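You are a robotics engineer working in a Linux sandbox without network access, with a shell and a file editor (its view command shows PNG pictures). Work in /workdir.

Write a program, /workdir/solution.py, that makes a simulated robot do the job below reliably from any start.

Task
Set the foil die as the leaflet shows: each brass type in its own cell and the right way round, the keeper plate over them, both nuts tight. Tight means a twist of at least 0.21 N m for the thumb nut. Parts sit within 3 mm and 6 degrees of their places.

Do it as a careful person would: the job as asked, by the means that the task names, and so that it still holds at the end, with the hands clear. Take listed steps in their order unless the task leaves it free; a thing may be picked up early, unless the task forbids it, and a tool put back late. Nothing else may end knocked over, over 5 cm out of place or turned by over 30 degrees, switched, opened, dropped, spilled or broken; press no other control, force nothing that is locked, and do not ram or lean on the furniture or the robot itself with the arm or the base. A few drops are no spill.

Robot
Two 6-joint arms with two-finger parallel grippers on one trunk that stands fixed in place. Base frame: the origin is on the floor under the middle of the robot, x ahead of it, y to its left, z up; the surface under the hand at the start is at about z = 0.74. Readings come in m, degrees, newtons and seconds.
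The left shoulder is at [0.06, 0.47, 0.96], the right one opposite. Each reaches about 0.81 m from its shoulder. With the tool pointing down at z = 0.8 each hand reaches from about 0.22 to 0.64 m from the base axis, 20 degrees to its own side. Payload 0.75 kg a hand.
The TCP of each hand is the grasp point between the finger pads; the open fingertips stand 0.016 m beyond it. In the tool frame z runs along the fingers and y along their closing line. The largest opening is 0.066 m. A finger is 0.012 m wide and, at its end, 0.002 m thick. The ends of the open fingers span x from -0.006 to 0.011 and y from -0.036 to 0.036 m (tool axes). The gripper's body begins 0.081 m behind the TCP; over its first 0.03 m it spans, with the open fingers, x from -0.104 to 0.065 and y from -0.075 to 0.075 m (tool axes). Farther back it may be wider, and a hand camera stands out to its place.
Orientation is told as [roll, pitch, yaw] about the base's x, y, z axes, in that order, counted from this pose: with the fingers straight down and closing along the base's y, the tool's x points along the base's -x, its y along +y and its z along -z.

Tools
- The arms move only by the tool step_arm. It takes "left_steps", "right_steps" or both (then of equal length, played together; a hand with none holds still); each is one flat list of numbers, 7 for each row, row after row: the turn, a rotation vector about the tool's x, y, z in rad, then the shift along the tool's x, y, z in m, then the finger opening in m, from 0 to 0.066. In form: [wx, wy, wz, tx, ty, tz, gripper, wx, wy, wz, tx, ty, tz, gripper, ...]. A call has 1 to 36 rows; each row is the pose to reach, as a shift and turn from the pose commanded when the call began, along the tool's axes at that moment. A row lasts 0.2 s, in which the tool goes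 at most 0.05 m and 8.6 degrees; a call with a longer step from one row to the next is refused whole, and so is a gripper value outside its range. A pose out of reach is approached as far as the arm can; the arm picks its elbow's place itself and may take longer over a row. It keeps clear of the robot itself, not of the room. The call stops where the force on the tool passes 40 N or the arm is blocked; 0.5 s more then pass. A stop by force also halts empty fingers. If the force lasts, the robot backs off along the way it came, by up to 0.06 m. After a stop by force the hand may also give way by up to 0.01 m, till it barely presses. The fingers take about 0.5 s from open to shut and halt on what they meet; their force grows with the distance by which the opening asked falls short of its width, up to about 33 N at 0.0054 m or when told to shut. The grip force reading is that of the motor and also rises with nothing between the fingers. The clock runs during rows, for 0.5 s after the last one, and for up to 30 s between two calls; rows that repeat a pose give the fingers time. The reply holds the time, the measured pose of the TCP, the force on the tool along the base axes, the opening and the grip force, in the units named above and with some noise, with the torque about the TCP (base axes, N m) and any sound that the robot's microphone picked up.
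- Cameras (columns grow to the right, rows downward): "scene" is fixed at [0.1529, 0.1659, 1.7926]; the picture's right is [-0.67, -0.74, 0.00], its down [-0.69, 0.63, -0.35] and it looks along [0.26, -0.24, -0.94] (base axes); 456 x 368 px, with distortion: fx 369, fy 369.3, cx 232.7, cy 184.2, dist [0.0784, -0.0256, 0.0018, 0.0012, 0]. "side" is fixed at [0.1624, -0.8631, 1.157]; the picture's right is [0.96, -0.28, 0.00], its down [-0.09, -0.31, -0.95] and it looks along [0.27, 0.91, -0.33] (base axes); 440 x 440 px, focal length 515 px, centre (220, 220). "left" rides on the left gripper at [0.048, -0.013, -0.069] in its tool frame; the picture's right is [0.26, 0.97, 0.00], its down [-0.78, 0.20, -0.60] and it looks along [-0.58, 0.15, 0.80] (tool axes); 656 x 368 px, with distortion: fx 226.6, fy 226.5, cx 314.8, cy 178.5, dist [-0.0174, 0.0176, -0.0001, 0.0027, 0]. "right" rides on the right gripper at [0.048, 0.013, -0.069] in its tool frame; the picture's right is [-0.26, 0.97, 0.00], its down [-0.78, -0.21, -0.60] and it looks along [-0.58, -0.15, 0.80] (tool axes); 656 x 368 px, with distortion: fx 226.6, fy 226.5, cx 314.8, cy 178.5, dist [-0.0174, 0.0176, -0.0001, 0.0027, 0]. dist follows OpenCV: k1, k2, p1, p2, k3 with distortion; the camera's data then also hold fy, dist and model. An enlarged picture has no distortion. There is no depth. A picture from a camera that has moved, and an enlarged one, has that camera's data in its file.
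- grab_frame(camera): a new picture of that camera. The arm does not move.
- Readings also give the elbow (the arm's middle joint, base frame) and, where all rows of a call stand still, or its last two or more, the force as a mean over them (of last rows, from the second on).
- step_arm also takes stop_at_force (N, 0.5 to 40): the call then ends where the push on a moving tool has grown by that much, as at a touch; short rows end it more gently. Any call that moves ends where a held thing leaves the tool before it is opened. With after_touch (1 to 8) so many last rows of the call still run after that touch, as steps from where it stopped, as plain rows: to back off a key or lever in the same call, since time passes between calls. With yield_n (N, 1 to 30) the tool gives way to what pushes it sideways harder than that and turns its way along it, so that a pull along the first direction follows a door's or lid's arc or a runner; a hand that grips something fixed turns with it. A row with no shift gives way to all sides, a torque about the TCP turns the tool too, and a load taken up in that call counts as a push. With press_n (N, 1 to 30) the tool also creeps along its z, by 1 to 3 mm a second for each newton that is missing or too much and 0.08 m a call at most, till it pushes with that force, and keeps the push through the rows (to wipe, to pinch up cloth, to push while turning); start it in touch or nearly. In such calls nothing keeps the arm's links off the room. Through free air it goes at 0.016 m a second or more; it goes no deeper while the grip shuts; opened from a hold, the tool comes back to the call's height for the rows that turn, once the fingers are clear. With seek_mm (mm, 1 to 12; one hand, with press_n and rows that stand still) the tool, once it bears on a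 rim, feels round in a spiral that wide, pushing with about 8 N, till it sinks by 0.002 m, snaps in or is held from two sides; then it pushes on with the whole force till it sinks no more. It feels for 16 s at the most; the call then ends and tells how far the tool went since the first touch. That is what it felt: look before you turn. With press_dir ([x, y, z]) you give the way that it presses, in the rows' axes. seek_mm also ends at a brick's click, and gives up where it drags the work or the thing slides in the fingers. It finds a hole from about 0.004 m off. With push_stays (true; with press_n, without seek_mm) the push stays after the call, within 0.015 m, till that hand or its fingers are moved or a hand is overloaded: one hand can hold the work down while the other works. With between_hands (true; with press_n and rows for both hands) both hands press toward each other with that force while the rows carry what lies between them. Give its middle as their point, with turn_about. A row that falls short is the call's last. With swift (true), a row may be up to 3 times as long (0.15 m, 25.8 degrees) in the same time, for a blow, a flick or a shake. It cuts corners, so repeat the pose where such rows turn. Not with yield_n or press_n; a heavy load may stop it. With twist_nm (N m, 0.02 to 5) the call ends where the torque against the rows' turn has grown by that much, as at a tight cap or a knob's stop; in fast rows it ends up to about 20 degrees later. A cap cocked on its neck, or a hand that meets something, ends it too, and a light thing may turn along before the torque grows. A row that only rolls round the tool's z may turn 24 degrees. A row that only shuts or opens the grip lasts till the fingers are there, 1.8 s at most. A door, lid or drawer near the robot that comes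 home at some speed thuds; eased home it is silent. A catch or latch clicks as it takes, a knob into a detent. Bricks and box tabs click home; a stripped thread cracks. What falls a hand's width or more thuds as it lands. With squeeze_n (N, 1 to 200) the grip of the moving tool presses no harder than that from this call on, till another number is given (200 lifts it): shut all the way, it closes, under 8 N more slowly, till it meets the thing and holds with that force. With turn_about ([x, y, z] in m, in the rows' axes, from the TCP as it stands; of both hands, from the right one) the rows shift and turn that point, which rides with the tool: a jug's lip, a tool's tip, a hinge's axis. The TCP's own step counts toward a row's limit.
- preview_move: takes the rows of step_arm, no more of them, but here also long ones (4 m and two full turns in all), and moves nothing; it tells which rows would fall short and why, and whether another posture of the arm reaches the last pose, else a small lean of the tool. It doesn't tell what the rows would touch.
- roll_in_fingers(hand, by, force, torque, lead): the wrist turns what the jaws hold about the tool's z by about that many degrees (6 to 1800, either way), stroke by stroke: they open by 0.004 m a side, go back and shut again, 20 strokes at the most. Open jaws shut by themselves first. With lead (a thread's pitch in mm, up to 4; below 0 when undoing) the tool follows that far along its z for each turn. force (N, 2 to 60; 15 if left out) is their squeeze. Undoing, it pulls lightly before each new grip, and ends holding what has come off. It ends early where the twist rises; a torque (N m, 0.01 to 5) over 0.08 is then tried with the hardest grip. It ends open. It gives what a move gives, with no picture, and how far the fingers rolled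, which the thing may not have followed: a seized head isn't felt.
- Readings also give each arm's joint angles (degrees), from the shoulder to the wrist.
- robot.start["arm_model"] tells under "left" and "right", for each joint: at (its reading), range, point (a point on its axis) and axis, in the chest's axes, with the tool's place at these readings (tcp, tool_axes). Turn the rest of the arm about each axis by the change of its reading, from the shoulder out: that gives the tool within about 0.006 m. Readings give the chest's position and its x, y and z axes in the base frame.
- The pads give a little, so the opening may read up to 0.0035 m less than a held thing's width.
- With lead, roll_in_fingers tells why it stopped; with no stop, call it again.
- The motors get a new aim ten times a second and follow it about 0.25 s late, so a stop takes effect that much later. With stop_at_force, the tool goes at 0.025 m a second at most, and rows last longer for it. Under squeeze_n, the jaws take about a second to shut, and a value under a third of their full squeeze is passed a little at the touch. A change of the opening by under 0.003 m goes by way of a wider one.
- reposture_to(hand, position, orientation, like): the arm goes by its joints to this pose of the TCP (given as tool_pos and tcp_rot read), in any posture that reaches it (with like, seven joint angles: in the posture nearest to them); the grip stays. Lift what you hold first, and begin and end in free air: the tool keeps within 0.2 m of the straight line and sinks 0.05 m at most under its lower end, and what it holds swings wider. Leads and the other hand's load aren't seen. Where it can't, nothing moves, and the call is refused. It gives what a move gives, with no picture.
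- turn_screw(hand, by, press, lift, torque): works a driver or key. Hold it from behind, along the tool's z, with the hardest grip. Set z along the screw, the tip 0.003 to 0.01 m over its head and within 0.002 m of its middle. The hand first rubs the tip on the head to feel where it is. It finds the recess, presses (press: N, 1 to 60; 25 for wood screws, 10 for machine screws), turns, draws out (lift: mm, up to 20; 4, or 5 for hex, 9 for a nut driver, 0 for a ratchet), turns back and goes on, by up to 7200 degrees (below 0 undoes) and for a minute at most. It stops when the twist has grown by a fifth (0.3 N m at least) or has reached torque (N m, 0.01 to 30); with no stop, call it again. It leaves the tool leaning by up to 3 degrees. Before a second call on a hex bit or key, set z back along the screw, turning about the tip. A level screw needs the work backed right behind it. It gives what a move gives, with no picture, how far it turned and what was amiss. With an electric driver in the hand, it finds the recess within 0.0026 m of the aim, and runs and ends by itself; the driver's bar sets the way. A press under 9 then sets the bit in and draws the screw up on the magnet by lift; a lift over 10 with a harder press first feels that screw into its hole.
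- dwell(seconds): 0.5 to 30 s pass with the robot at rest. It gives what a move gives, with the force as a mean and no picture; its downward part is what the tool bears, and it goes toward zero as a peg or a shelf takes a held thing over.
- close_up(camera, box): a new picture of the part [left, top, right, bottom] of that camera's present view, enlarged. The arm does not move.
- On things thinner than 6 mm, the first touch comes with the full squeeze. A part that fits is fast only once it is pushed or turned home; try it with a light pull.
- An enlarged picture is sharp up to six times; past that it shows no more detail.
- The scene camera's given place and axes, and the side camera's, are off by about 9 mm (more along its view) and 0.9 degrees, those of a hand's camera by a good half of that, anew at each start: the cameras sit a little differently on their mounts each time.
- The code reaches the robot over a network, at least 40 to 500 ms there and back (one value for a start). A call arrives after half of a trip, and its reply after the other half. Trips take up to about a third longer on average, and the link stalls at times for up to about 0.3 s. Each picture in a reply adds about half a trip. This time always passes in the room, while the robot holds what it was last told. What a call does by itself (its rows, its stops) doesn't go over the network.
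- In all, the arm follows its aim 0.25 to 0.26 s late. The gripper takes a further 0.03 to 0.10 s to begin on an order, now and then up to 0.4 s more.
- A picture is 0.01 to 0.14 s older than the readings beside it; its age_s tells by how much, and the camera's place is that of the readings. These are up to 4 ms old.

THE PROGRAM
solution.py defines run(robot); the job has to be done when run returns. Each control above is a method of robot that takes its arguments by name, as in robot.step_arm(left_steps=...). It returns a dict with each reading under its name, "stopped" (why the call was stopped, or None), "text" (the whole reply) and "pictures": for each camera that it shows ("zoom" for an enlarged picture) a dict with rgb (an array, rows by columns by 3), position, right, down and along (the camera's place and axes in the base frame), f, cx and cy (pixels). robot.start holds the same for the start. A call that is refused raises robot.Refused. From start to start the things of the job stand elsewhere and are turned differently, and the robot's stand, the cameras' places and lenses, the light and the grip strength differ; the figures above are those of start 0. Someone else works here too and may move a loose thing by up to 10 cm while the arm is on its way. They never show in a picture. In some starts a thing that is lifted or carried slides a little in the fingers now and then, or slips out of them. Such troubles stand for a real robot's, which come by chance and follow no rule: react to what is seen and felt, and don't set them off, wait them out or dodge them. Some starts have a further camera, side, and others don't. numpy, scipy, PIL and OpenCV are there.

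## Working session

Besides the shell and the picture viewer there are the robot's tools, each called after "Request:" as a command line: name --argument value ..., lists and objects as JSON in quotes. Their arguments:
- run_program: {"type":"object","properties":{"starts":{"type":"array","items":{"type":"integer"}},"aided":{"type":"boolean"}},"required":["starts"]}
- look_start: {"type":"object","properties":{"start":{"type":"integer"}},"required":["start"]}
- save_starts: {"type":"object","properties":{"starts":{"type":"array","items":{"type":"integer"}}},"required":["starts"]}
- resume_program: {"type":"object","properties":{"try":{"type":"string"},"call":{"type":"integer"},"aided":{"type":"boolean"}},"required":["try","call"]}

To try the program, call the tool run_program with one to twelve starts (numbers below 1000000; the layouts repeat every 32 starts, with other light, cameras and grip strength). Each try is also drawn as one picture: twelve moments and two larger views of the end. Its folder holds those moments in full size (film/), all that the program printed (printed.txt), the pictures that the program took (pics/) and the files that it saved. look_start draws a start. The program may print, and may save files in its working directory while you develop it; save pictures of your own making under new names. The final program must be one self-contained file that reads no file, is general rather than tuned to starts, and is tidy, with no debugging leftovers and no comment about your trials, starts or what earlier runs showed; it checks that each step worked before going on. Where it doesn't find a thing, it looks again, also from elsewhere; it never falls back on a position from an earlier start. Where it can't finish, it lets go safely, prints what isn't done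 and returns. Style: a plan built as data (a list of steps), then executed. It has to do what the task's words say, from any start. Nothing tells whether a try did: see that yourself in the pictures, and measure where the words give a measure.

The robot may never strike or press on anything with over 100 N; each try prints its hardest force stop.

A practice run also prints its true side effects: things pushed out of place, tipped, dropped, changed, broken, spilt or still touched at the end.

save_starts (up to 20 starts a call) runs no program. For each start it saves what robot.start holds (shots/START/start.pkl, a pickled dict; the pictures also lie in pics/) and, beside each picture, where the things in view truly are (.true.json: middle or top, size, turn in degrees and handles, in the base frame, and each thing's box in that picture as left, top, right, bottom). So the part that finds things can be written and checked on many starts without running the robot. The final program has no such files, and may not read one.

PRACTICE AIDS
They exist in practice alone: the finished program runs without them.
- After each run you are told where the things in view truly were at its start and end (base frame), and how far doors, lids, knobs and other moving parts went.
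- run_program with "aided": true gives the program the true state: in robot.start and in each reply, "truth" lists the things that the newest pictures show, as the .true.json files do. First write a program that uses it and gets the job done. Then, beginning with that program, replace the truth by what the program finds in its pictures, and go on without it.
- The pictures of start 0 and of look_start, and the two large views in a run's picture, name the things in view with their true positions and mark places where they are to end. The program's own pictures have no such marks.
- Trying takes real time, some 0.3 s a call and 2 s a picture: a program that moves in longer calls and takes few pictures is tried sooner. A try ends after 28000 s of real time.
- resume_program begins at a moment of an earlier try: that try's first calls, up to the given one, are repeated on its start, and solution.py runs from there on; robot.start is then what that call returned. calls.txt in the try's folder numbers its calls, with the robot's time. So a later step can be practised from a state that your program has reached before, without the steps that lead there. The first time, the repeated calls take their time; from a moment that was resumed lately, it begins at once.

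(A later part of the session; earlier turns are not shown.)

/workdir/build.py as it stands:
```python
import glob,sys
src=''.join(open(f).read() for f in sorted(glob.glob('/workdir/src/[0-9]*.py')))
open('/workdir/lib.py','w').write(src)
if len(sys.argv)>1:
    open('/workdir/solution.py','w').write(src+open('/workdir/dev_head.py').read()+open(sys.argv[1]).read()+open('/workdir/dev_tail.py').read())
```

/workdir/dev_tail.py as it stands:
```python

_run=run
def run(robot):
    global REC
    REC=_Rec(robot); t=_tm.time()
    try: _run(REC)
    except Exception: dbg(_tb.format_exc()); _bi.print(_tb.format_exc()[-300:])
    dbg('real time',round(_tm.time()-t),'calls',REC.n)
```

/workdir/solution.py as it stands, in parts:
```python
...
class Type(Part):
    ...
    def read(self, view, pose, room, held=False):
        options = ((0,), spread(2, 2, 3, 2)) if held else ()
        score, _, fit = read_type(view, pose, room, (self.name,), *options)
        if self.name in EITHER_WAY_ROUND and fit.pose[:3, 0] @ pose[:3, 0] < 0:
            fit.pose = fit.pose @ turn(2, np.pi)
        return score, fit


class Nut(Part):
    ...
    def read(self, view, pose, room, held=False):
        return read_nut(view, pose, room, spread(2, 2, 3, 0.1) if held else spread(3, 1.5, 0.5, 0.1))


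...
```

```bash
cd /workdir && cat src/70*.py
```

```text
# ---------------------------------------------------------------- gripping and passing on

FINGER_ROOM = 0.014


class Handling(Finding):
    def grip_cost(self, arm, grip, pose, obstacles):
        """How awkward it is for an arm to hold a part at this pose; infinite where it cannot."""
        tool = pose @ grip.hold
        lean = np.arctan2(-tool[2, 0], -tool[2, 2]) / DEG
        if abs(tool[2, 1]) > 0.25 or not -48 < lean < 53:
            return np.inf
        q = arm.joints(tool)
        if q is None or arm.joints(shift(z=HOVER) @ tool) is None:
            return np.inf
        hand = carry(tool, hand_points(grip.width + FINGER_ROOM))
        gap = min(obstacles.gap(hand), obstacles.gap(hand + 0.015 * UP))
        if gap < 0.002:
            return np.inf
        posture = 0.002 * max(0, 40 - q[2] / DEG) ** 2 + 0.1 * q[3] ** 2 + 0.02 * q[5] ** 2
        slant = 0.25 * ((lean - 10) / 40) ** 2 + 0.1 * (lean < -1) + 2 * abs(tool[2, 1])
        failed = sum(norm(other[:3, :3] - tool[:3, :3]) < 0.12 and norm(other[:2, 3] - tool[:2, 3]) < 0.015
                     for other in self.shunned)
        return posture + slant + 0.15 * (grip.width < 0.02) + 50 * max(0, 0.008 - gap) + failed

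    def easiest(self, arm, grip, part, pose, obstacles):
        """The least cost of a grip among the poses that are the same to this part, and that pose."""
        return min(((self.grip_cost(arm, grip, pose @ spin, obstacles), pose @ spin) for spin in part.spins),
                   key=lambda option: option[0])

    def free_spots(self, part):
        """Open places on the mat for putting a part down: one that both arms reach, and one near each."""
        obstacles = Obstacles(self.fixed[1:] + [(other.pose, other.boxes) for other in self.lying(part)])
        grid = np.array([(x, y, TABLE) for x in np.arange(0.26, 0.47, 0.02) for y in np.arange(-0.4, 0.41, 0.02)])
        crowding = np.array([6 * max(0, 0.06 - obstacles.gap(point[None] + 0.005 * UP)) for point in grid])
        return [grid[np.argmin(norm(grid[:, :2] - wish, axis=1) + crowding)]
                for wish in ((0.3, 0), (0.33, 0.18), (0.33, -0.18))]

    def route(self, part, final_cost=None):
        """The first move of the cheapest way to a part's place: arm, grip, and where to put it down (None: there).

        Without a final cost, the part is only to stand upright on a free spot.
        """
        options = list(itertools.product(self.arms, part.grips))
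        obstacles = self.obstacles(part)

        def costs(pose):
            return np.array([self.easiest(*option, part, pose, obstacles)[0] for option in options])

        first = costs(part.pose)
        last = np.array([final_cost(*option) if final_cost else np.inf for option in options])
        if (first + last).min() < 1.5:
            return *options[np.argmin(first + last)], None
        tilts = [np.eye(4)] + part.releases * (not part.upright())
        attitudes = part.attitudes(tilts, 360 if len(tilts) == 1 and part in self.nuts else 20)
        stops = [frame(pos=spot) @ attitude for spot in self.free_spots(part) for attitude in attitudes]
        at_stops = np.array([costs(stop) for stop in stops])
        onward = (1.5 + (at_stops + last).min(1) if final_cost else
                  np.array([tilt_of(stop) if tilt_of(stop) < 25 * DEG else np.inf for stop in stops]))
        for _ in range(3):
            onward = np.minimum(onward, 1.5 + (at_stops + (at_stops + onward[:, None]).min(0)).min(1))
        total = np.vstack([first + at_stops + onward[:, None], first + last])
        if np.isinf(total.min()):
            raise Trouble(f"no hand can bring the {part.name} to its place")
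        stop, option = np.unravel_index(total.argmin(), total.shape)
        if stop == len(stops):
            return *options[option], None
        return *options[option], self.easiest(*options[option], part, stops[stop], obstacles)[1]

    def refind(self, arm, part):
        """Measures a part's pose from the hand above it."""
        for room in (0.012, 0.04):
            view = self.look_at(arm, part, room)
            if part.upright():
                score, fit = part.read(view, part.pose, room)
                seen, pose = score > 0.8, fit.pose
            else:
                place = part.footing(part.pose)
                attitudes = [turn(2, yaw * DEG) @ frame(pos=-place) @ part.pose for yaw in range(-9, 10, 3)]
                score, pose = match_part([view], part, place, attitudes, room / 2, place[2:], self.lookalikes(part))
                seen = score > FAINT / 2
            dbg('refind', part.name, round(score, 2), mmdeg(inv(part.pose) @ pose))
            keep('refind ' + part.name, view, pose)
            if seen:
                part.pose = pose
                return
        part.lose()
        raise Trouble(f"the {part.name} is not where it was")

    def check_grip(self, arm, part, grip):
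        if abs(arm.reading("opening") - (grip.width - 0.0015)) > 0.003:
            raise Trouble(f"the {part.name} is not in the {arm.side} hand")

    def grasp(self, arm, part, grip):
        """Shuts the fingers on a part; False if from close by it turns out to need another grip."""
        _, part.pose = self.easiest(arm, grip, part, part.pose, self.obstacles(part))
        arm.opening = grip.width + FINGER_ROOM
        self.travel(arm, arm.joints(shift(z=HOVER) @ part.pose @ grip.hold))
        self.refind(arm, part)
        pose = part.pose @ grip.hold
        if np.isinf(self.grip_cost(arm, grip, part.pose, self.obstacles(part))):
            dbg('needs another grip')
            self.shunned.append(pose)
            return False
        arm.glide(shift(z=0.025) @ pose, pose, step=0.006)
        arm.settle(pose, 0.0015, 2)
        dbg('at grip', mmdeg(inv(part.pose) @ arm.tool() @ inv(grip.hold)))
        if norm((arm.tool() @ TIP - pose @ TIP)[:3, 3]) > 0.006:
            raise Trouble(f"the fingers do not get round the {part.name}")
        arm.set_opening(0)
        dbg('gripped', arm.reading("opening"), arm.reading("grip_force"))
        self.check_grip(arm, part, grip)
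        self.load, self.grip, self.hold, self.origin = part, grip, inv(part.pose) @ arm.tool(), part.pose
        return True

    def load_pose(self, arm):
        return arm.tool() @ inv(self.hold)

    def lift(self, arm):
        arm.weight = self.load.weight
        arm.glide(shift(z=HOVER) @ arm.tool(), step=0.005 if arm.weight else 0.008, hold=2)
        self.check_grip(arm, self.load, self.grip)

    def measure_hold(self, arm):
        """Measures how a part that was picked up standing sits in the fingers."""
        part = self.load
        self.check_grip(arm, part, self.grip)
        part.pose = self.load_pose(arm)
        view = self.look_at(arm, part, 0.004)
        score, fit = part.read(view, part.pose, 0.005, held=True)
        dbg('hold', part.name, round(score, 2), fit.count, round(fit.share, 2), mmdeg(inv(part.pose) @ fit.pose), arm.reading("opening"))
        keep('hold ' + part.name, view, fit.pose)
        if fit.share > 0.4:
            self.hold = inv(fit.pose) @ arm.tool()

    def let_go(self, arm):
        """Opens the fingers and draws the hand up."""
        self.load.pose = self.load_pose(arm)
        arm.set_opening(max(self.grip.width, arm.reading("opening")) + 0.008)
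        self.load, arm.weight = None, 0
        arm.glide(shift(z=0.015) @ arm.tool(), shift(z=0.04) @ arm.tool(), step=0.007, hold=2)

    def put_down(self, arm, pose, measure):
        part = self.load
        self.travel(arm, arm.joints(shift(z=HOVER) @ pose @ self.hold, 0))
        if measure:
            self.measure_hold(arm)
        arm.glide(shift(z=0.006) @ pose @ self.hold, step=0.008, hold=0)
        arm.glide(shift(z=-0.002 if measure else -0.004) @ pose @ self.hold, step=0.003, free=False)
        dbg('put', mmdeg(inv(pose) @ self.load_pose(arm)))
        self.let_go(arm)
        part.pose = frame(pose[:3, :3], (*part.pose[:2, 3], pose[2, 3]))

    def bring(self, part, final_cost=None):
        """Stands a part up and passes it on until a hand holds it with a grip that serves, and gives that arm.

        Without a final cost, the part is left standing on a free spot.
        """
        if part.pose is None:
            self.hunt(part)
        elif part in self.nuts:
            self.inspect(part)
        for _ in range(10):
            stood = part.upright()
            arm, grip, stop = self.route(part, final_cost if stood else None)
            dbg('MOVE', part.name, arm.side, 'lean', round(grip.lean / DEG), grip.width, part.pose[:3, 3], round(tilt_of(part.pose) / DEG), None if stop is None else (stop[:2, 3], round(yaw_of(stop) / DEG), round(tilt_of(stop) / DEG)))
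            if not self.grasp(arm, part, grip):
                continue
            self.lift(arm)
            if stop is None:
                return arm
            self.put_down(arm, stop, measure=stood)
            if not stood:
                self.inspect(part)
            if not final_cost and part.upright():
                return None
        raise Trouble(f"the {part.name} does not come to its place")


# ---------------------------------------------------------------- setting the types

class Typesetting(Handling):
    def seat(self, cell):
        return self.die @ shift(*CELLS[cell], -CELL_DEPTH)

    def entry(self, arm, aside, height, slant):
        """A type's pose over its seat, slanting so that its corner toward the robot and the arm's side is lowest."""
        sign = SIGN[arm.side]
        return (shift(-aside, sign * aside, CELL_DEPTH + height) @ turn(0, -sign * slant * 7 * DEG)
                @ turn(1, -slant * 4 * DEG))

    def setting_cost(self, cell, obstacles, arm, grip):
        """Types go in held by their ends, with the hand's camera on the arm's own side."""
        sign, side = SIGN[arm.side], grip.hold[1, 0]
        if not 0 <= grip.lean < 36 * DEG or abs(side) < 0.5 or (side * sign < 0 and SETTING[cell] not in EITHER_WAY_ROUND):
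            return np.inf
        neighbour = carry(self.seat(cell), (0, sign * CELL_PITCH, 0))
        crowded = any(part.done and norm(part.pose[:3, 3] - neighbour) < 0.005 for part in self.types)
        pose = self.seat(cell) @ shift(z=0.003) @ turn(2, np.pi * (side * sign < 0))
        return self.grip_cost(arm, grip, pose, obstacles) + crowded * (max(0, grip.lean / DEG - 12) / 8) ** 2

    def measure_die(self, arm):
        """The die's pose as this arm sees it from where it is now."""
        view = arm.look(carry(self.die, DIE_CORNERS), 0)
        for part in self.lying(self.keeper) + [self.load]:
            view.hide(carry(part.pose, part.points))
        fit = Fit([view], self.die, die_model, spread(1, 1, 0.25, 0.25), (6, 4, 3, 2))
        dbg('die', fit.count, round(fit.share, 2), mmdeg(inv(self.die) @ fit.pose))
        keep('die', view, fit.pose)
        return fit.pose if fit.share > 0.4 else self.die

    def insert(self, arm, cell, aside):
        """Dips the type's lowest corner into the cell, slides it to the walls, and rights it as it sinks.

        Gives the seat as this arm sees it, or None if the type stays on the rim.
        """
        self.travel(arm, arm.joints(self.seat(cell) @ self.entry(arm, 0, 0.034, 1) @ self.hold, 0))
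        self.measure_hold(arm)
        seat = self.measure_die(arm) @ inv(self.die) @ self.seat(cell)

        def tool(aside, height, slant):
            return seat @ self.entry(arm, aside * MM, height * MM, slant) @ self.hold

        def height():
            return (inv(seat) @ self.load_pose(arm))[2, 3]

        arm.glide(tool(aside, 22, 1), tool(aside, 5, 1), step=0.005, hold=3)
        dbg('entry', mmdeg(inv(seat) @ self.load_pose(arm)))
        if height() > CELL_DEPTH + 0.013:
            raise Trouble(f"something is in the way of the {self.load.name}")
        arm.settle(tool(aside, 5, 1), 0.0013)
        arm.glide(tool(aside, -1.5, 1), step=0.002, free=False)
        dbg('down ', mmdeg(inv(seat) @ self.load_pose(arm)), arm.reading("contact_force"))
        arm.glide(tool(1.6, -4, 1), step=0.001, free=False)
        dbg('slide', mmdeg(inv(seat) @ self.load_pose(arm)), arm.reading("contact_force"))
        arm.glide(tool(0.6, -7, 0.4), tool(0, -9, 0), step=0.002, free=False)
        dbg('home ', mmdeg(inv(seat) @ self.load_pose(arm)), arm.reading("contact_force"))
        if height() < 0.004:
            return seat
        arm.glide(tool(0, 30, 0), step=0.005)
        return None

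    def set_type(self, cell):
        part = self.types[cell]
        if part.done:
            return
        arm = self.bring(part, functools.partial(self.setting_cost, cell, Obstacles(self.fixed)))
        if self.hold[1, 0] * SIGN[arm.side] < 0:
            self.hold = turn(2, np.pi) @ self.hold
        for aside in (-1.2, -2, -0.6, -2.6):
            seat = self.insert(arm, cell, aside)
            if seat is not None:
                break
        else:
            raise Trouble(f"the {part.name} does not go into its cell")
        self.let_go(arm)
        part.pose = seat
        view = self.look_at(arm, part, 0.006)
        score, _, fit = read_type(view, seat, 0.005, (part.name,), (0,), spread(2, 3, 3, 2))
        dbg('seated', part.name, round(score, 2), fit.count, round(fit.share, 2), mmdeg(inv(seat) @ fit.pose))
        keep('seated ' + part.name, view, fit.pose)
        if score < 0.85 or not alike(seat, fit.pose, 0.003, 4 * DEG):
            raise Trouble(f"the {part.name} does not sit in its cell")
        part.pose, part.done = self.seat(cell), True

    def check_types(self):
        """Sets what is not set, and reads the whole die: each glyph must show at its place from every side."""
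        for cell in range(len(CELLS)):
            self.set_type(cell)
        faces = [self.seat(cell) @ shift(z=FACE) for cell in range(len(CELLS))]
        right, wrong = np.zeros(len(faces)), np.zeros(len(faces))
        for view in self.views_round([face[:3, 3] for face in faces], 0.02, (0.2, 0.26)):
            keep('check', view)
            matches = [match_turned(view, "red", face, (0.016, 0.013), 0.0003, glyph_template(glyph, 0.0003), (-0.03, 0, 0.03))[0]
                       for glyph, face in zip(SETTING, faces)]
            offsets = np.array([(pose - face)[:2, 3] for (_, pose), face in zip(matches, faces)])
            shown = np.array([view.sees(view.pixels(carry(face, box_corners((-0.01, -0.008, 0), (0.01, 0.008, 0))))).all() for face in faces])
            good = (np.array([score for score, _ in matches]) > 0.7) & (norm(offsets - np.median(offsets, 0), axis=1) < 0.0022)
            dbg('check', np.array([score for score, _ in matches]), shown * 1, norm(offsets - np.median(offsets, 0), axis=1) * 1000, np.median(offsets, 0) * 1000)
            right, wrong = right + (shown & good), wrong + (shown & ~good)
        amiss = list(itertools.compress(self.types, wrong > right))
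        for part in amiss:
            part.lose()
        if amiss:
            raise Trouble("out of place: " + ", ".join(part.name for part in amiss))
```

```bash
cd /workdir && cat src/80*.py src/85*.py src/90*.py
```

```text
# ---------------------------------------------------------------- the keeper

# Where to aim, in mm, try after try, when something is to go over a stud.
SEARCH = [(0, 0), (-2, 0), (0, 2), (0, -2), (2, 0), (-2.5, 2.5), (-2.5, -2.5), (2.5, 2.5), (2.5, -2.5), (-4, 0)]
# How far from the shoulder the wrist may be for gripping the keeper, and for lifting it.
GRIP_REACH, LIFT_REACH = 0.593, 0.567


class Covering(Typesetting):
    def keeper_seat(self):
        return self.die @ shift(z=KEEPER_THICKNESS)

    def inspect_keeper(self):
        """Measures from three sides how the keeper lies."""
        keeper = self.keeper
        if keeper.pose is None:
            self.find_keeper()
        views = self.views_round(carry(keeper.pose, keeper.points), 0.015, (0.2, 0.26, 0.32))
        starts = [search_keeper(view, shift(z=rise) @ keeper.pose, 0.03, np.arange(-4, 5, 2) * DEG, spread(5, 6, 4, 3)).pose
                  for view in views[:2] for rise in (-0.01, 0.005, 0.02)]
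        fits = [Fit(views, start, keeper_model, spread(8, 8, 5, 3), (12, 8, 5, 4)) for start in starts]
        if fits:
            pose = max(fits, key=lambda fit: fit.count).pose
            shares = [Fit([view], pose, keeper_model, spread(2, 2, 0.5, 0.5), (6, 4, 3, 2)).share for view in views]
            dbg('inspect keeper', [f.count for f in fits], np.array(shares), mmdeg(inv(self.keeper_seat()) @ pose))
            for view in views: keep('inspect keeper', view, pose)
            if np.mean(shares) > 0.3:
                keeper.pose = pose
                return
        keeper.lose()
        raise Trouble("the keeper is not where it was")

    def wrist_distance(self, arm, grip, pose):
        return norm(carry(pose @ grip.hold, (0, 0, -HAND)) - arm.shoulder)

    def pull(self, arm, grip, pose, reach, least=0.0):
        """The shortest slide of the keeper, back and toward the arm, that brings the wrist within this reach."""
        pulls = [(-back, aside * SIGN[arm.side], 0) for back in np.arange(0, 0.05, 0.002) for aside in np.arange(0, 0.13, 0.002)]

        def awkward(pull):
            slid = frame(pos=self.die[:3, :3] @ pull) @ pose
            gap = carry(inv(self.die) @ slid, self.keeper.points)[:, 0].min() - DIE_HALF[0]
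            return (8 * max(0, self.wrist_distance(arm, grip, slid) - reach) + 20 * max(0, 0.007 - gap)
                    + norm(pull) + 8 * max(0, least - norm(pull)))

        return self.die[:3, :3] @ min(pulls, key=awkward)

    def clear_keeper_way(self, arm):
        """Moves aside the nuts that the keeper could meet as it slides toward this arm."""
        keeper = self.keeper
        pull = self.pull(arm, keeper.grips[-2], keeper.pose, LIFT_REACH - 0.015)
        way = Obstacles([(frame(pos=pull * part) @ keeper.pose, keeper.boxes) for part in (0, 0.5, 1)])
        for nut in self.nuts:
            if norm(pull) and nut.pose is not None and way.gap(carry(nut.pose, nut.points)) < 0.012:
                self.bring(nut)

    def draw_keeper(self, arm, depth):
        """Hooks the shut fingers into the short window and slides the keeper toward the arm, clear of the die."""
        keeper, sign = self.keeper, SIGN[arm.side]

        def tool(x, y, z):
            tip = carry(keeper.pose, (x, y * sign, z))
            return frame(pos=tip) @ leaning(arm.heading(tip), lean) @ inv(TIP)

        for lean in np.arange(0, 46, 3) * DEG:
            if arm.joints(tool(-0.026, 0, -depth), 1.6) is not None and arm.joints(tool(-0.026, 0, 0.05), 1.6) is not None:
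                break
        arm.opening = 0.04
        self.travel(arm, arm.joints(tool(-0.026, 0.02, 0.05), 0))
        self.refind(arm, keeper)
        pull = self.pull(arm, keeper.grips[-2], keeper.pose, GRIP_REACH, least=0.012) @ keeper.pose[:3, :3]
        back, aside = np.clip((-pull[0], sign * pull[1]), 0, 0.045)
        y = min(0.042, 0.043 * aside / max(back, 0.001))
        dbg('draw lean', lean / DEG, 'pull', back, aside, y)
        arm.opening = 0
        arm.glide(tool(-0.027, 0.8 * y, 0.02), tool(-0.027, 0.8 * y, -depth))
        dbg('hooked', mmdeg(inv(keeper.pose) @ arm.tool() @ TIP), arm.reading("contact_force"))
        arm.glide(tool(-0.034, y, -depth - 0.001), tool(-0.035 - back, y + aside, -depth - 0.002), step=0.003, free=False)
        dbg('drawn', mmdeg(inv(keeper.pose) @ arm.tool() @ TIP), arm.reading("contact_force"))
        arm.glide(*(tool(-0.03 - back, 0.9 * y + aside, z) for z in (0, 0.05)), step=0.006, hold=2)
        keeper.pose = keeper.pose @ shift(-back, sign * aside)
        self.inspect_keeper()

    def keeper_cost(self, arm, grip):
        obstacles, poses = self.obstacles(self.keeper), (self.keeper.pose, shift(z=0.01) @ self.keeper_seat())
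        return sum(self.grip_cost(arm, grip, pose, obstacles)
                   + weight * max(0, self.wrist_distance(arm, grip, pose) - LIFT_REACH + 0.007)
                   for pose, weight in zip(poses, (20, 60)))

    def grasp_keeper(self):
        """Grips the keeper by the ends of its handle, after drawing it into reach if need be; gives the arm."""
        for depth in (0.006, 0.006, 0.006, 0.003, 0.007, 0.003):
            arm, grip = min(itertools.product(self.arms, self.keeper.grips), key=lambda option: self.keeper_cost(*option))
            dbg('KEEPER', arm.side, 'lean', round(grip.lean / DEG), self.keeper_cost(arm, grip))
            if np.isinf(self.keeper_cost(arm, grip)):
                arm, grip = self.nearer_arm(self.keeper.pose[:3, 3]), None
            self.clear_keeper_way(arm)
            if grip is None:
                self.draw_keeper(arm, depth)
            elif self.grasp(arm, self.keeper, grip):
                return arm
        raise Trouble("the keeper does not come into reach")

    def lift_keeper(self, arm):
        """A stretched arm cannot bear the keeper, so it slides it nearer on its rack until a trial lift works."""
        arm.weight = self.keeper.weight
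        for reach in (LIFT_REACH, LIFT_REACH - 0.015, LIFT_REACH - 0.03):
            if self.wrist_distance(arm, self.grip, self.origin) > reach:
                squared = frame(turn(2, yaw_of(self.die) - yaw_of(self.origin))[:3, :3] @ self.origin[:3, :3], self.origin[:3, 3])
                self.origin = frame(pos=self.pull(arm, self.grip, squared, reach)) @ squared
                arm.glide(self.origin @ self.hold, step=0.003, free=False)
                dbg('slid', mmdeg(inv(self.origin) @ self.load_pose(arm)), mmdeg(inv(self.keeper_seat()) @ self.origin), arm.reading("contact_force"))
            low = arm.tool()[2, 3]
            arm.glide(shift(z=0.015) @ self.origin @ self.hold, step=0.004, free=False)
            dbg('trial lift', round(self.wrist_distance(arm, self.grip, self.origin), 3), (arm.tool()[2, 3] - low) * 1000)
            if arm.tool()[2, 3] - low > 0.006:
                return self.lift(arm)
            arm.glide(self.origin @ self.hold, step=0.004, free=False)
        raise Trouble("the keeper does not rise")

    def slip_over_studs(self, arm, aim):
        """Feels one hole onto its stud, swings the other over the second stud, and lowers; False if it hangs."""
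        sign = SIGN[arm.side]
        stud = self.keeper_seat() @ shift(0, sign * STUDS[0][1], STUD_HEIGHT)
        start = stud @ shift((aim[0] - 0.6) * MM, sign * (aim[1] + 0.4) * MM)

        def tool(z, slant=0.0, swing=0.0, x=0.0, y=0.0):
            return (start @ flat(x * MM, y * MM, z * MM, sign * swing * DEG) @ turn(0, -sign * slant * DEG)
                    @ shift(y=-sign * STUDS[0][1]) @ self.hold)

        def sunk():
            """How far each hole lies below the studs' tops."""
            holes = carry(inv(stud) @ self.load_pose(arm), [(0, sign * y, 0) for _, y in STUDS])
            dbg('  holes', holes[0] * 1000, holes[1] * 1000 + (0, sign * 242, 0))
            return -holes[:, 2]

        arm.glide(tool(4, 2.5))
        arm.settle(tool(4, 2.5), 0.001, 2)
        circle = [tool(-4.5, 2.5, x=2.5 * np.cos(a), y=2.5 * np.sin(a)) for a in np.arange(9) * np.pi / 4]
        arm.glide(tool(-4.5, 2.5), *circle, tool(-5.5, 2.5), step=0.003, free=False)
        if sunk()[0] > 0.002:
            start = stud
            for swing in (1, -1.4):
                arm.glide(tool(-5, 1, -1.2 * swing), tool(-6, 0, -1.2 * swing), tool(-7, 0, 2 * swing),
                          tool(-8, 0, -3 * swing), tool(-9), step=0.0012, free=False)
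                arm.glide(tool(-12), step=0.002, free=False)
                if sunk().min() > 0.007:
                    return True
                arm.glide(tool(-4, 2.5), step=0.002, free=False)
        arm.glide(tool(14), step=0.003, free=False)
        return False

    def put_keeper_on(self, arm):
        seat = self.keeper_seat()
        arm.glide(shift(z=STUD_HEIGHT + 0.02) @ seat @ self.hold, step=0.012)
        for aim in SEARCH:
            self.measure_hold(arm)
            if self.slip_over_studs(arm, aim):
                break
        else:
            raise Trouble("the keeper does not go over the studs")
        obstacles, hand = self.obstacles(), hand_points(self.grip.width + 0.008)
        drop = next((z for z in np.arange(1, 8) * MM if obstacles.gap(carry(shift(z=z) @ seat @ self.hold, hand)) > 0.002), 0.008)
        arm.glide(shift(z=drop) @ seat @ self.hold, step=0.002, free=False)
        dbg('release', drop, mmdeg(inv(seat) @ self.load_pose(arm)))
        self.let_go(arm)
        self.keeper.pose = seat

    def lay_keeper(self):
        for _ in range(4):
            self.inspect_keeper()
            if alike(self.keeper.pose, self.keeper_seat(), 0.003, 1.5 * DEG):
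                self.keeper.pose, self.keeper.done = self.keeper_seat(), True
                return
            arm = self.grasp_keeper()
            self.lift_keeper(arm)
            self.put_keeper_on(arm)
        raise Trouble("the keeper does not lie flat on the die")


# ---------------------------------------------------------------- the nuts

LEAD_IN, SEATED = 0.0074, 0.0035
# Twists in N m as the wrist reads them, its friction included: the aim, and the least if the pads slip before it.
TIGHT, TIGHT_ENOUGH = 0.38, 0.32


class Fastening(Covering):
    def stud_top(self, stud):
        return self.die @ shift(*STUDS[stud], STUD_HEIGHT)

    def on_stud(self, stud, obstacles, arm, grip):
        """The cost of holding a nut on its stud with this grip, and the nut's best pose there."""
        return self.easiest(arm, grip, self.nuts[stud], self.stud_top(stud) @ shift(z=-LEAD_IN), obstacles)

    def slip_on_stud(self, arm, stud):
        top, yaw = self.stud_top(stud), yaw_of(inv(self.die) @ self.on_stud(stud, self.obstacles(), arm, self.grip)[1])

        def tool(x, y, z):
            return top @ flat(x * MM, y * MM, z * MM, yaw) @ self.hold

        self.travel(arm, arm.joints(tool(0, 0, 25), 0))
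        for x, y in SEARCH:
            self.measure_hold(arm)
            arm.glide(tool(x, y, 3))
            arm.settle(tool(x, y, 3), 0.0008, 2)
            dbg('  above', mmdeg(inv(top) @ self.load_pose(arm))[:3])
            circle = [tool(x + 1.5 * np.cos(a), y + 1.5 * np.sin(a), -3) for a in np.arange(7) * np.pi / 3]
            arm.glide(tool(x, y, -2), *circle, tool(x, y, -7), step=0.002, free=False)
            dbg('  down ', mmdeg(inv(top) @ self.load_pose(arm))[:3])
            if (inv(top) @ self.load_pose(arm))[2, 3] < -0.0035:
                return self.let_go(arm)
            arm.glide(tool(x, y, 15), free=False)
        raise Trouble("the nut does not go on its stud")

    def start_nut(self, stud):
        """Puts a nut on its stud, unless it is there."""
        nut, top = self.nuts[stud], self.stud_top(stud)
        if nut.pose is None:
            self.hunt(nut)
        if not (nut.upright() and norm((nut.pose - top)[:2, 3]) < 0.004):
            obstacles = self.obstacles(nut)
            arm = self.bring(nut, lambda *option: self.on_stud(stud, obstacles, *option)[0])
            self.slip_on_stud(arm, stud)
            nut.pose = top @ shift(z=-LEAD_IN)
            self.measure_nut(arm, stud)
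        nut.pose, nut.done = top @ shift(z=(nut.pose - top)[2, 3]), True

    def measure_nut(self, arm, stud):
        """Measures how high a nut's sole stands over the keeper."""
        nut, seat = self.nuts[stud], self.keeper_seat() @ shift(*STUDS[stud])
        view = self.look_at(arm, nut, 0.008)
        score, fit = read_nut(view, nut.pose, 0.006, spread(0.6, 3, 0.6, 0.1))
        miss = (inv(seat) @ fit.pose)[:3, 3]
        dbg('  nut', round(score, 2), fit.count, round(fit.share, 2), miss * 1000)
        keep('nut', view, fit.pose)
        if fit.share < 0.4 or norm(miss[:2]) > 0.003:
            nut.lose()
            raise Trouble("the nut is not seen on its stud")
        nut.pose = seat @ shift(z=miss[2])
        return miss[2]

    def plan_strokes(self, nut):
        """The arm, the hold and the turns of the nut, first to last, that make the longest stroke."""
        obstacles, hand, options = self.obstacles(nut), hand_points(0.04), []
        for arm, lean, roll in itertools.product(self.arms, (0, 7, 13, 19, 25, 32), (0, np.pi)):
            hold = shift(z=0.007) @ leaning(0, lean * DEG, roll) @ inv(TIP)
            stroke, last = [], None
            for yaw in np.arange(360, -361, -6) * DEG:
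                tool = nut.pose @ turn(2, yaw) @ hold
                q = arm.joints(tool, 1.2)
                if q is not None and obstacles.gap(carry(shift(z=-0.008) @ tool, hand)) < 0.002:
                    q = None
                if q is None or last is None or abs(q - last).max() > 20 * DEG:
                    stroke = []
                stroke, last = stroke + [yaw], q
                options.append((len(stroke) - lean / 5 - roll / 10, arm, hold, stroke))
        _, arm, hold, stroke = max(options, key=lambda option: option[0])
        if len(stroke) < 8:
            raise Trouble("no hand can turn the nut")
        return arm, hold, stroke

    def turn_nut(self, arm, poses, free_run):
        """Carries the gripped nut through these poses, in short steps once it may meet the keeper.

        Gives how many poses were reached, and the hardest twist felt.
        """
        done, twist, hardest = 0, 0, 0
        while done < len(poses) and abs(arm.reading("opening") - 2 * NUT_RADIUS) < 0.005:
            step = poses[done:done + (1 if twist > 0.12 else max(3, free_run - done))]
            arm.glide(*step, step=0.015, hold=2, free=False)
            twist = -np.dot(arm.reading("torque"), arm.tool()[:3, 2])
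            done, hardest = done + len(step), max(hardest, twist)
            dbg('    twist', done, round(twist, 2), mmdeg(inv(step[-1]) @ arm.tool()), arm.reading("opening"), arm.reading("grip_force"))
            if hardest >= TIGHT or hardest >= max(TIGHT_ENOUGH, twist + 0.1):
                break
        return done, hardest

    def tighten(self, stud):
        """Runs a nut down stroke by stroke, and turns it until the wrist feels it tight."""
        self.start_nut(stud)
        nut = self.nuts[stud]
        arm, hold, stroke = self.plan_strokes(nut)
        dbg('STROKES', arm.side, round(tilt_of(hold @ FINGERS_DOWN) / DEG), round(stroke[0] / DEG), round(stroke[-1] / DEG))

        def tool(yaw, lift=0.0):
            return nut.pose @ flat(0, 0, lift + PITCH * (yaw - stroke[0]) / (2 * np.pi), yaw) @ hold

        arm.opening = 0.039
        self.travel(arm, arm.joints(tool(stroke[0], 0.035), 0))
        height = self.measure_nut(arm, stud)
        for _ in range(int(12 * 2 * np.pi / (stroke[0] - stroke[-1])) + 3):
            arm.glide(tool(stroke[0]))
            arm.settle(tool(stroke[0]), 0.002, 2)
            arm.set_opening(0)
            done, twist = self.turn_nut(arm, [tool(yaw) for yaw in stroke[1:]], int((height - SEATED) / PITCH * 60))
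            arm.set_opening(0.039)
            arm.glide(tool(stroke[done], 0.035), step=0.008, hold=0)
            arm.glide(*(tool(yaw, 0.035) for yaw in stroke[done::-1]), step=0.015)
            height = self.measure_nut(arm, stud)
            dbg('stroke', twist, height)
            if twist >= TIGHT_ENOUGH and height < SEATED:
                return
        raise Trouble("the nut is not tight")


# ---------------------------------------------------------------- the plan

Step = collections.namedtuple("Step", "title action arguments", defaults=[()])
CELL_GROUPS = ([4, 5, 6, 7], [0, 1, 2, 3], [8, 9, 10, 11, 12])
ATTEMPTS = 7


class Job(Fastening):
    def free_hand(self):
        """Puts back what the working hand still holds, opens it and draws it up."""
        arm, part = self.working, self.load
        if arm is None:
            return
        self.shunned.append(arm.tool())
        clear = shift(z=np.clip(TABLE + 0.09 - (arm.tool() @ TIP)[2, 3], 0, HOVER))
        if part and arm.reading("opening") > 0.008:
            if not alike(self.load_pose(arm), self.origin, 0.006, 5 * DEG):
                arm.glide(clear @ arm.tool(), step=0.005, hold=2)
                self.put_down(arm, self.origin, measure=False)
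            else:
                self.let_go(arm)
        else:
            if part:
                part.pose = self.load_pose(arm)
                part.lose()
            self.load, arm.weight = None, 0
            if arm.reading("opening") > 0.008 and not arm.opening:
                arm.set_opening(min(arm.reading("opening") + 0.01, OPEN))
            arm.glide(clear @ arm.tool(), step=0.006, hold=2)
        arm.take_stock()

    def recover(self):
        self.free_hand()
        if self.board is not None:
            self.survey()
            keep('recover', self.overlook(self.die[:3, 3], 0.25))

    def withdraw(self):
        for _ in range(3):
            with contextlib.suppress(Trouble, self.robot.Refused):
                self.free_hand()
                return self.clear_hands()

    def preparation(self):
        return [Step("find the die", self.find_die), Step("find the keeper", self.find_keeper),
                Step("find the leaflet", self.find_leaflet), Step("find the types and nuts", self.survey),
                *(Step(f"calibrate the {arm.side} arm", self.calibrate, (arm,)) for arm in self.arms)]

    def work(self):
        """Within each group the cells nearest the robot's middle come first, so that each arm works toward itself."""
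        cells = [cell for group in CELL_GROUPS for cell in sorted(group, key=lambda cell: abs(self.seat(cell)[1, 3]))]
        return [*(Step(f"set the {SETTING[cell]} in cell {cell + 1}", self.set_type, (cell,)) for cell in cells),
                Step("check the types", self.check_types), Step("lay the keeper", self.lay_keeper),
                Step("start the left nut", self.start_nut, (0,)), Step("start the right nut", self.start_nut, (1,)),
                Step("tighten the left nut", self.tighten, (0,)), Step("tighten the right nut", self.tighten, (1,)),
                Step("check the left nut's twist", self.tighten, (0,)), Step("clear the hands", self.clear_hands)]

    def execute(self, plan):
        """Runs the steps in order, recovering and trying again after trouble; gives the steps that are not done."""
        for number, step in enumerate(plan):
            for attempt in range(ATTEMPTS):
                checkpoint(self, (step.title, attempt))
                try:
                    if attempt:
                        self.recover()
                    step.action(*step.arguments)
                    break
                except (Trouble, self.robot.Refused) as trouble:
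                    dbg('TROUBLE', step.title, trouble)
                    print(f"{step.title}: {trouble}")
            else:
                self.withdraw()
                return plan[number:]
        return []


def run(robot):
    job = Job(robot)
    left = job.execute(job.preparation())
    if left:
        print(f"Nothing is set: could not {left[0].title}.")
        return
    left = job.execute(job.work())
    print("Not done: " + "; ".join(step.title for step in left) if left else "The die is set.")
```

```bash
cd /workdir && python3 build.py whole.py && python3 -c "import ast;ast.parse(open('solution.py').read())"
```

```text
(no output)
```

Request:
run_program --starts '[98,99,100,101]'

```text
start 98: the program ran to its end; ended at 1496 s after 638 calls; force stops 0; side effects: none; picture: runs/032_start98/film.png
truly, at the start (base frame, m): letter b type middle [0.38, -0.229, 0.754], turned -57.0 degrees; letter r type middle [0.38, 0.232, 0.754], turned -120.0 degrees; letter i type middle [0.452, 0.359, 0.754], turned 164.0 degrees; letter m type middle [0.6, -0.312, 0.754], turned 162.0 degrees; letter c type middle [0.382, 0.181, 0.754], turned 49.0 degrees; letter a type middle [0.583, -0.368, 0.754], turned 156.0 degrees; letter s type middle [0.478, 0.31, 0.754], turned -62.0 degrees; letter k type middle [0.377, -0.162, 0.754], turned -112.0 degrees; diamond type middle [0.487, 0.213, 0.754], turned -57.0 degrees; letter n type middle [0.57, -0.188, 0.754], turned 67.0 degrees; letter o type middle [0.433, 0.195, 0.754], turned -92.0 degrees; figure eight type middle [0.501, -0.249, 0.754], turned 98.0 degrees; diamond type middle [0.536, 0.223, 0.754], turned 132.0 degrees; keeper plate middle [0.641, 0.03, 0.761],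 turned -84.0 degrees; thumb nut middle [0.567, 0.297, 0.75], turned -164.0 degrees; thumb nut middle [0.651, -0.15, 0.75], turned -123.0 degrees
truly, at the end (base frame, m): letter b type middle [0.506, -0.07, 0.764], turned -90.0 degrees; letter r type middle [0.506, -0.051, 0.764], turned -90.0 degrees; letter i type middle [0.506, -0.03, 0.764], turned 90.0 degrees; letter m type middle [0.506, -0.01, 0.764], turned -90.0 degrees; letter c type middle [0.506, 0.01, 0.764], turned -90.0 degrees; letter a type middle [0.506, 0.03, 0.764], turned -90.0 degrees; letter s type middle [0.506, 0.049, 0.764], turned -90.0 degrees; letter k type middle [0.506, 0.07, 0.764], turned -90.0 degrees; diamond type middle [0.444, 0.039, 0.764], turned -90.0 degrees; letter n type middle [0.444, -0.02, 0.764], turned 90.0 degrees; letter o type middle [0.444, 0.0, 0.764], turned -90.0 degrees; figure eight type middle [0.444, 0.02, 0.764], turned -90.0 degrees; diamond type middle [0.444, -0.04, 0.764], turned 90.0 degrees; keeper plate middle [0.476, -0.001, 0.765], turned -90.0 degrees; thumb nut middle [0.291, 0.011, 0.75], turned 166.0 degrees; thumb nut middle [0.651, -0.15, 0.75], turned -123.0 degrees
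lay the keeper: the keeper is not where it was
lay the keeper: the keeper is not found
lay the keeper: the keeper is not where it was
lay the keeper: the keeper is not where it was
lay the keeper: the keeper is not where it was
lay the keeper: the keeper is not where it was
lay the keeper: the keeper is not where it was
Not done: lay the keeper; start the left nut; start the right nut; tighten the left nut; tighten the right nut; check the left nut's twist; clear the hands

start 99: the program ran to its end; ended at 1618 s after 736 calls; force stops 0; side effects: none; picture: runs/032_start99/film.png
truly, at the start (base frame, m): letter b type middle [0.384, -0.086, 0.754], turned -172.0 degrees; letter r type middle [0.445, 0.233, 0.754], turned -124.0 degrees; letter i type middle [0.666, 0.308, 0.754], turned -119.0 degrees; letter m type middle [0.44, -0.21, 0.754], turned -78.0 degrees; letter c type middle [0.293, 0.054, 0.754], turned 120.0 degrees; letter a type middle [0.608, -0.345, 0.754], turned 20.0 degrees; letter s type middle [0.506, 0.368, 0.754], turned 9.0 degrees; letter k type middle [0.356, -0.229, 0.754], turned 0.0 degrees; diamond type middle [0.575, 0.336, 0.754], turned 14.0 degrees; letter n type middle [0.55, -0.257, 0.754], turned -68.0 degrees; letter o type middle [0.486, 0.279, 0.754], turned -70.0 degrees; figure eight type middle [0.488, -0.267, 0.754], turned -6.0 degrees; diamond type middle [0.559, 0.253, 0.754], turned -83.0 degrees; keeper plate middle [0.654, 0.042, 0.761], turned -90.0 degrees; thumb nut middle [0.739, 0.226, 0.75], turned 85.0 degrees; thumb nut middle [0.632, -0.128, 0.75], turned 173.0 degrees
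truly, at the end (base frame, m): letter b type middle [0.506, -0.071, 0.764], turned -90.0 degrees; letter r type middle [0.506, -0.051, 0.764], turned -90.0 degrees; letter i type middle [0.506, -0.03, 0.764], turned -90.0 degrees; letter m type middle [0.506, -0.01, 0.764], turned -90.0 degrees; letter c type middle [0.506, 0.01, 0.764], turned -91.0 degrees; letter a type middle [0.506, 0.03, 0.764], turned -91.0 degrees; letter s type middle [0.506, 0.05, 0.764], turned -90.0 degrees; letter k type middle [0.506, 0.07, 0.764], turned -90.0 degrees; diamond type middle [0.444, -0.041, 0.764], turned -90.0 degrees; letter n type middle [0.444, -0.021, 0.764], turned -90.0 degrees; letter o type middle [0.444, 0.0, 0.764], turned -90.0 degrees; figure eight type middle [0.444, 0.019, 0.764], turned -90.0 degrees; diamond type middle [0.444, 0.04, 0.764], turned -90.0 degrees; keeper plate middle [0.475, -0.001, 0.765], turned -90.0 degrees; thumb nut middle [0.739, 0.226, 0.75], turned 85.0 degrees; thumb nut middle [0.632, -0.128, 0.75], turned 173.0 degrees
set the R in cell 7: the right arm was stopped
lay the keeper: the keeper is not where it was
lay the keeper: the keeper does not come into reach
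lay the keeper: the keeper is not where it was
lay the keeper: the keeper is not where it was
lay the keeper: the keeper is not where it was
lay the keeper: the keeper is not where it was
lay the keeper: the keeper is not where it was
Not done: lay the keeper; start the left nut; start the right nut; tighten the left nut; tighten the right nut; check the left nut's twist; clear the hands

start 100: the program ran to its end; ended at 1362 s after 626 calls; force stops 0; side effects: none; picture: runs/032_start100/film.png
truly, at the start (base frame, m): letter b type middle [0.523, -0.296, 0.754], turned -94.0 degrees; letter r type middle [0.374, 0.026, 0.754], turned 5.0 degrees; letter i type middle [0.57, 0.227, 0.754], turned -67.0 degrees; letter m type middle [0.523, -0.336, 0.754], turned 55.0 degrees; letter c type middle [0.305, 0.092, 0.754], turned 143.0 degrees; letter a type middle [0.454, -0.438, 0.754], turned -160.0 degrees; letter s type middle [0.355, 0.267, 0.754], turned 112.0 degrees; letter k type middle [0.336, -0.172, 0.754], turned 38.0 degrees; diamond type middle [0.508, 0.159, 0.754], turned -86.0 degrees; letter n type middle [0.612, -0.269, 0.754], turned -56.0 degrees; letter o type middle [0.394, 0.19, 0.754], turned -93.0 degrees; figure eight type middle [0.623, -0.22, 0.754], turned 132.0 degrees; diamond type middle [0.571, 0.149, 0.754], turned -53.0 degrees; keeper plate middle [0.623, -0.027, 0.761], turned -97.0 degrees; thumb nut middle [0.66, 0.223, 0.75], turned -94.0 degrees; thumb nut middle [0.682, -0.285, 0.75], turned -21.0 degrees
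truly, at the end (base frame, m): letter b type middle [0.506, -0.12, 0.764], turned -90.0 degrees; letter r type middle [0.506, -0.1, 0.764], turned -90.0 degrees; letter i type middle [0.506, -0.08, 0.764], turned -90.0 degrees; letter m type middle [0.506, -0.06, 0.764], turned -90.0 degrees; letter c type middle [0.506, -0.04, 0.764], turned -90.0 degrees; letter a type middle [0.506, -0.02, 0.764], turned -90.0 degrees; letter s type middle [0.506, 0.0, 0.764], turned -90.0 degrees; letter k type middle [0.506, 0.02, 0.764], turned -90.0 degrees; diamond type middle [0.444, -0.01, 0.764], turned -90.0 degrees; letter n type middle [0.444, -0.07, 0.764], turned 90.0 degrees; letter o type middle [0.444, -0.05, 0.764], turned -89.0 degrees; figure eight type middle [0.444, -0.03, 0.764], turned -90.0 degrees; diamond type middle [0.444, -0.09, 0.764], turned -90.0 degrees; keeper plate middle [0.475, -0.05, 0.765], turned -90.0 degrees; thumb nut middle [0.66, 0.223, 0.75], turned -94.0 degrees; thumb nut middle [0.682, -0.285, 0.75], turned -21.0 degrees
lay the keeper: the keeper is not where it was
lay the keeper: the keeper is not found
lay the keeper: the keeper is not found
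lay the keeper: the keeper is not found
lay the keeper: the keeper is not found
lay the keeper: the keeper is not found
lay the keeper: the keeper is not found
Not done: lay the keeper; start the left nut; start the right nut; tighten the left nut; tighten the right nut; check the left nut's twist; clear the hands

start 101: the program ran to its end; ended at 1333 s after 622 calls; force stops 0; side effects: none; picture: runs/032_start101/film.png
truly, at the start (base frame, m): letter b type middle [0.505, -0.213, 0.754], turned -40.0 degrees; letter r type middle [0.435, 0.203, 0.754], turned 147.0 degrees; letter i type middle [0.577, 0.254, 0.754], turned -80.0 degrees; letter m type middle [0.383, -0.314, 0.754], turned -60.0 degrees; letter c type middle [0.283, 0.029, 0.754], turned -10.0 degrees; letter a type middle [0.583, -0.266, 0.754], turned 45.0 degrees; letter s type middle [0.483, 0.376, 0.754], turned 87.0 degrees; letter k type middle [0.37, -0.174, 0.754], turned -28.0 degrees; diamond type middle [0.346, 0.314, 0.754], turned 59.0 degrees; letter n type middle [0.445, -0.181, 0.754], turned -86.0 degrees; letter o type middle [0.375, 0.155, 0.754], turned -56.0 degrees; figure eight type middle [0.465, -0.298, 0.754], turned 96.0 degrees; diamond type middle [0.581, 0.187, 0.754], turned -61.0 degrees; keeper plate middle [0.644, -0.03, 0.761], turned -81.0 degrees; thumb nut middle [0.65, 0.15, 0.75], turned 135.0 degrees; thumb nut middle [0.56, -0.32, 0.75], turned -6.0 degrees
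truly, at the end (base frame, m): letter b type middle [0.506, -0.07, 0.764], turned -90.0 degrees; letter r type middle [0.506, -0.051, 0.764], turned -90.0 degrees; letter i type middle [0.506, -0.03, 0.764], turned -90.0 degrees; letter m type middle [0.506, -0.011, 0.764], turned -90.0 degrees; letter c type middle [0.506, 0.01, 0.764], turned -90.0 degrees; letter a type middle [0.506, 0.03, 0.764], turned -90.0 degrees; letter s type middle [0.506, 0.05, 0.764], turned -90.0 degrees; letter k type middle [0.506, 0.07, 0.764], turned -90.0 degrees; diamond type middle [0.444, -0.04, 0.764], turned 90.0 degrees; letter n type middle [0.444, -0.02, 0.764], turned -90.0 degrees; letter o type middle [0.444, 0.0, 0.764], turned -90.0 degrees; figure eight type middle [0.444, 0.02, 0.764], turned -90.0 degrees; diamond type middle [0.444, 0.039, 0.764], turned -90.0 degrees; keeper plate middle [0.475, 0.0, 0.765], turned -90.0 degrees; thumb nut middle [0.65, 0.15, 0.75], turned 135.0 degrees; thumb nut middle [0.56, -0.32, 0.75], turned -6.0 degrees
lay the keeper: the keeper is not where it was
lay the keeper: the keeper is not found
lay the keeper: the keeper is not found
lay the keeper: the keeper is not found
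lay the keeper: the keeper is not found
lay the keeper: the keeper is not found
lay the keeper: the keeper is not found
Not done: lay the keeper; start the left nut; start the right nut; tighten the left nut; tighten the right nut; check the left nut's twist; clear the hands
```

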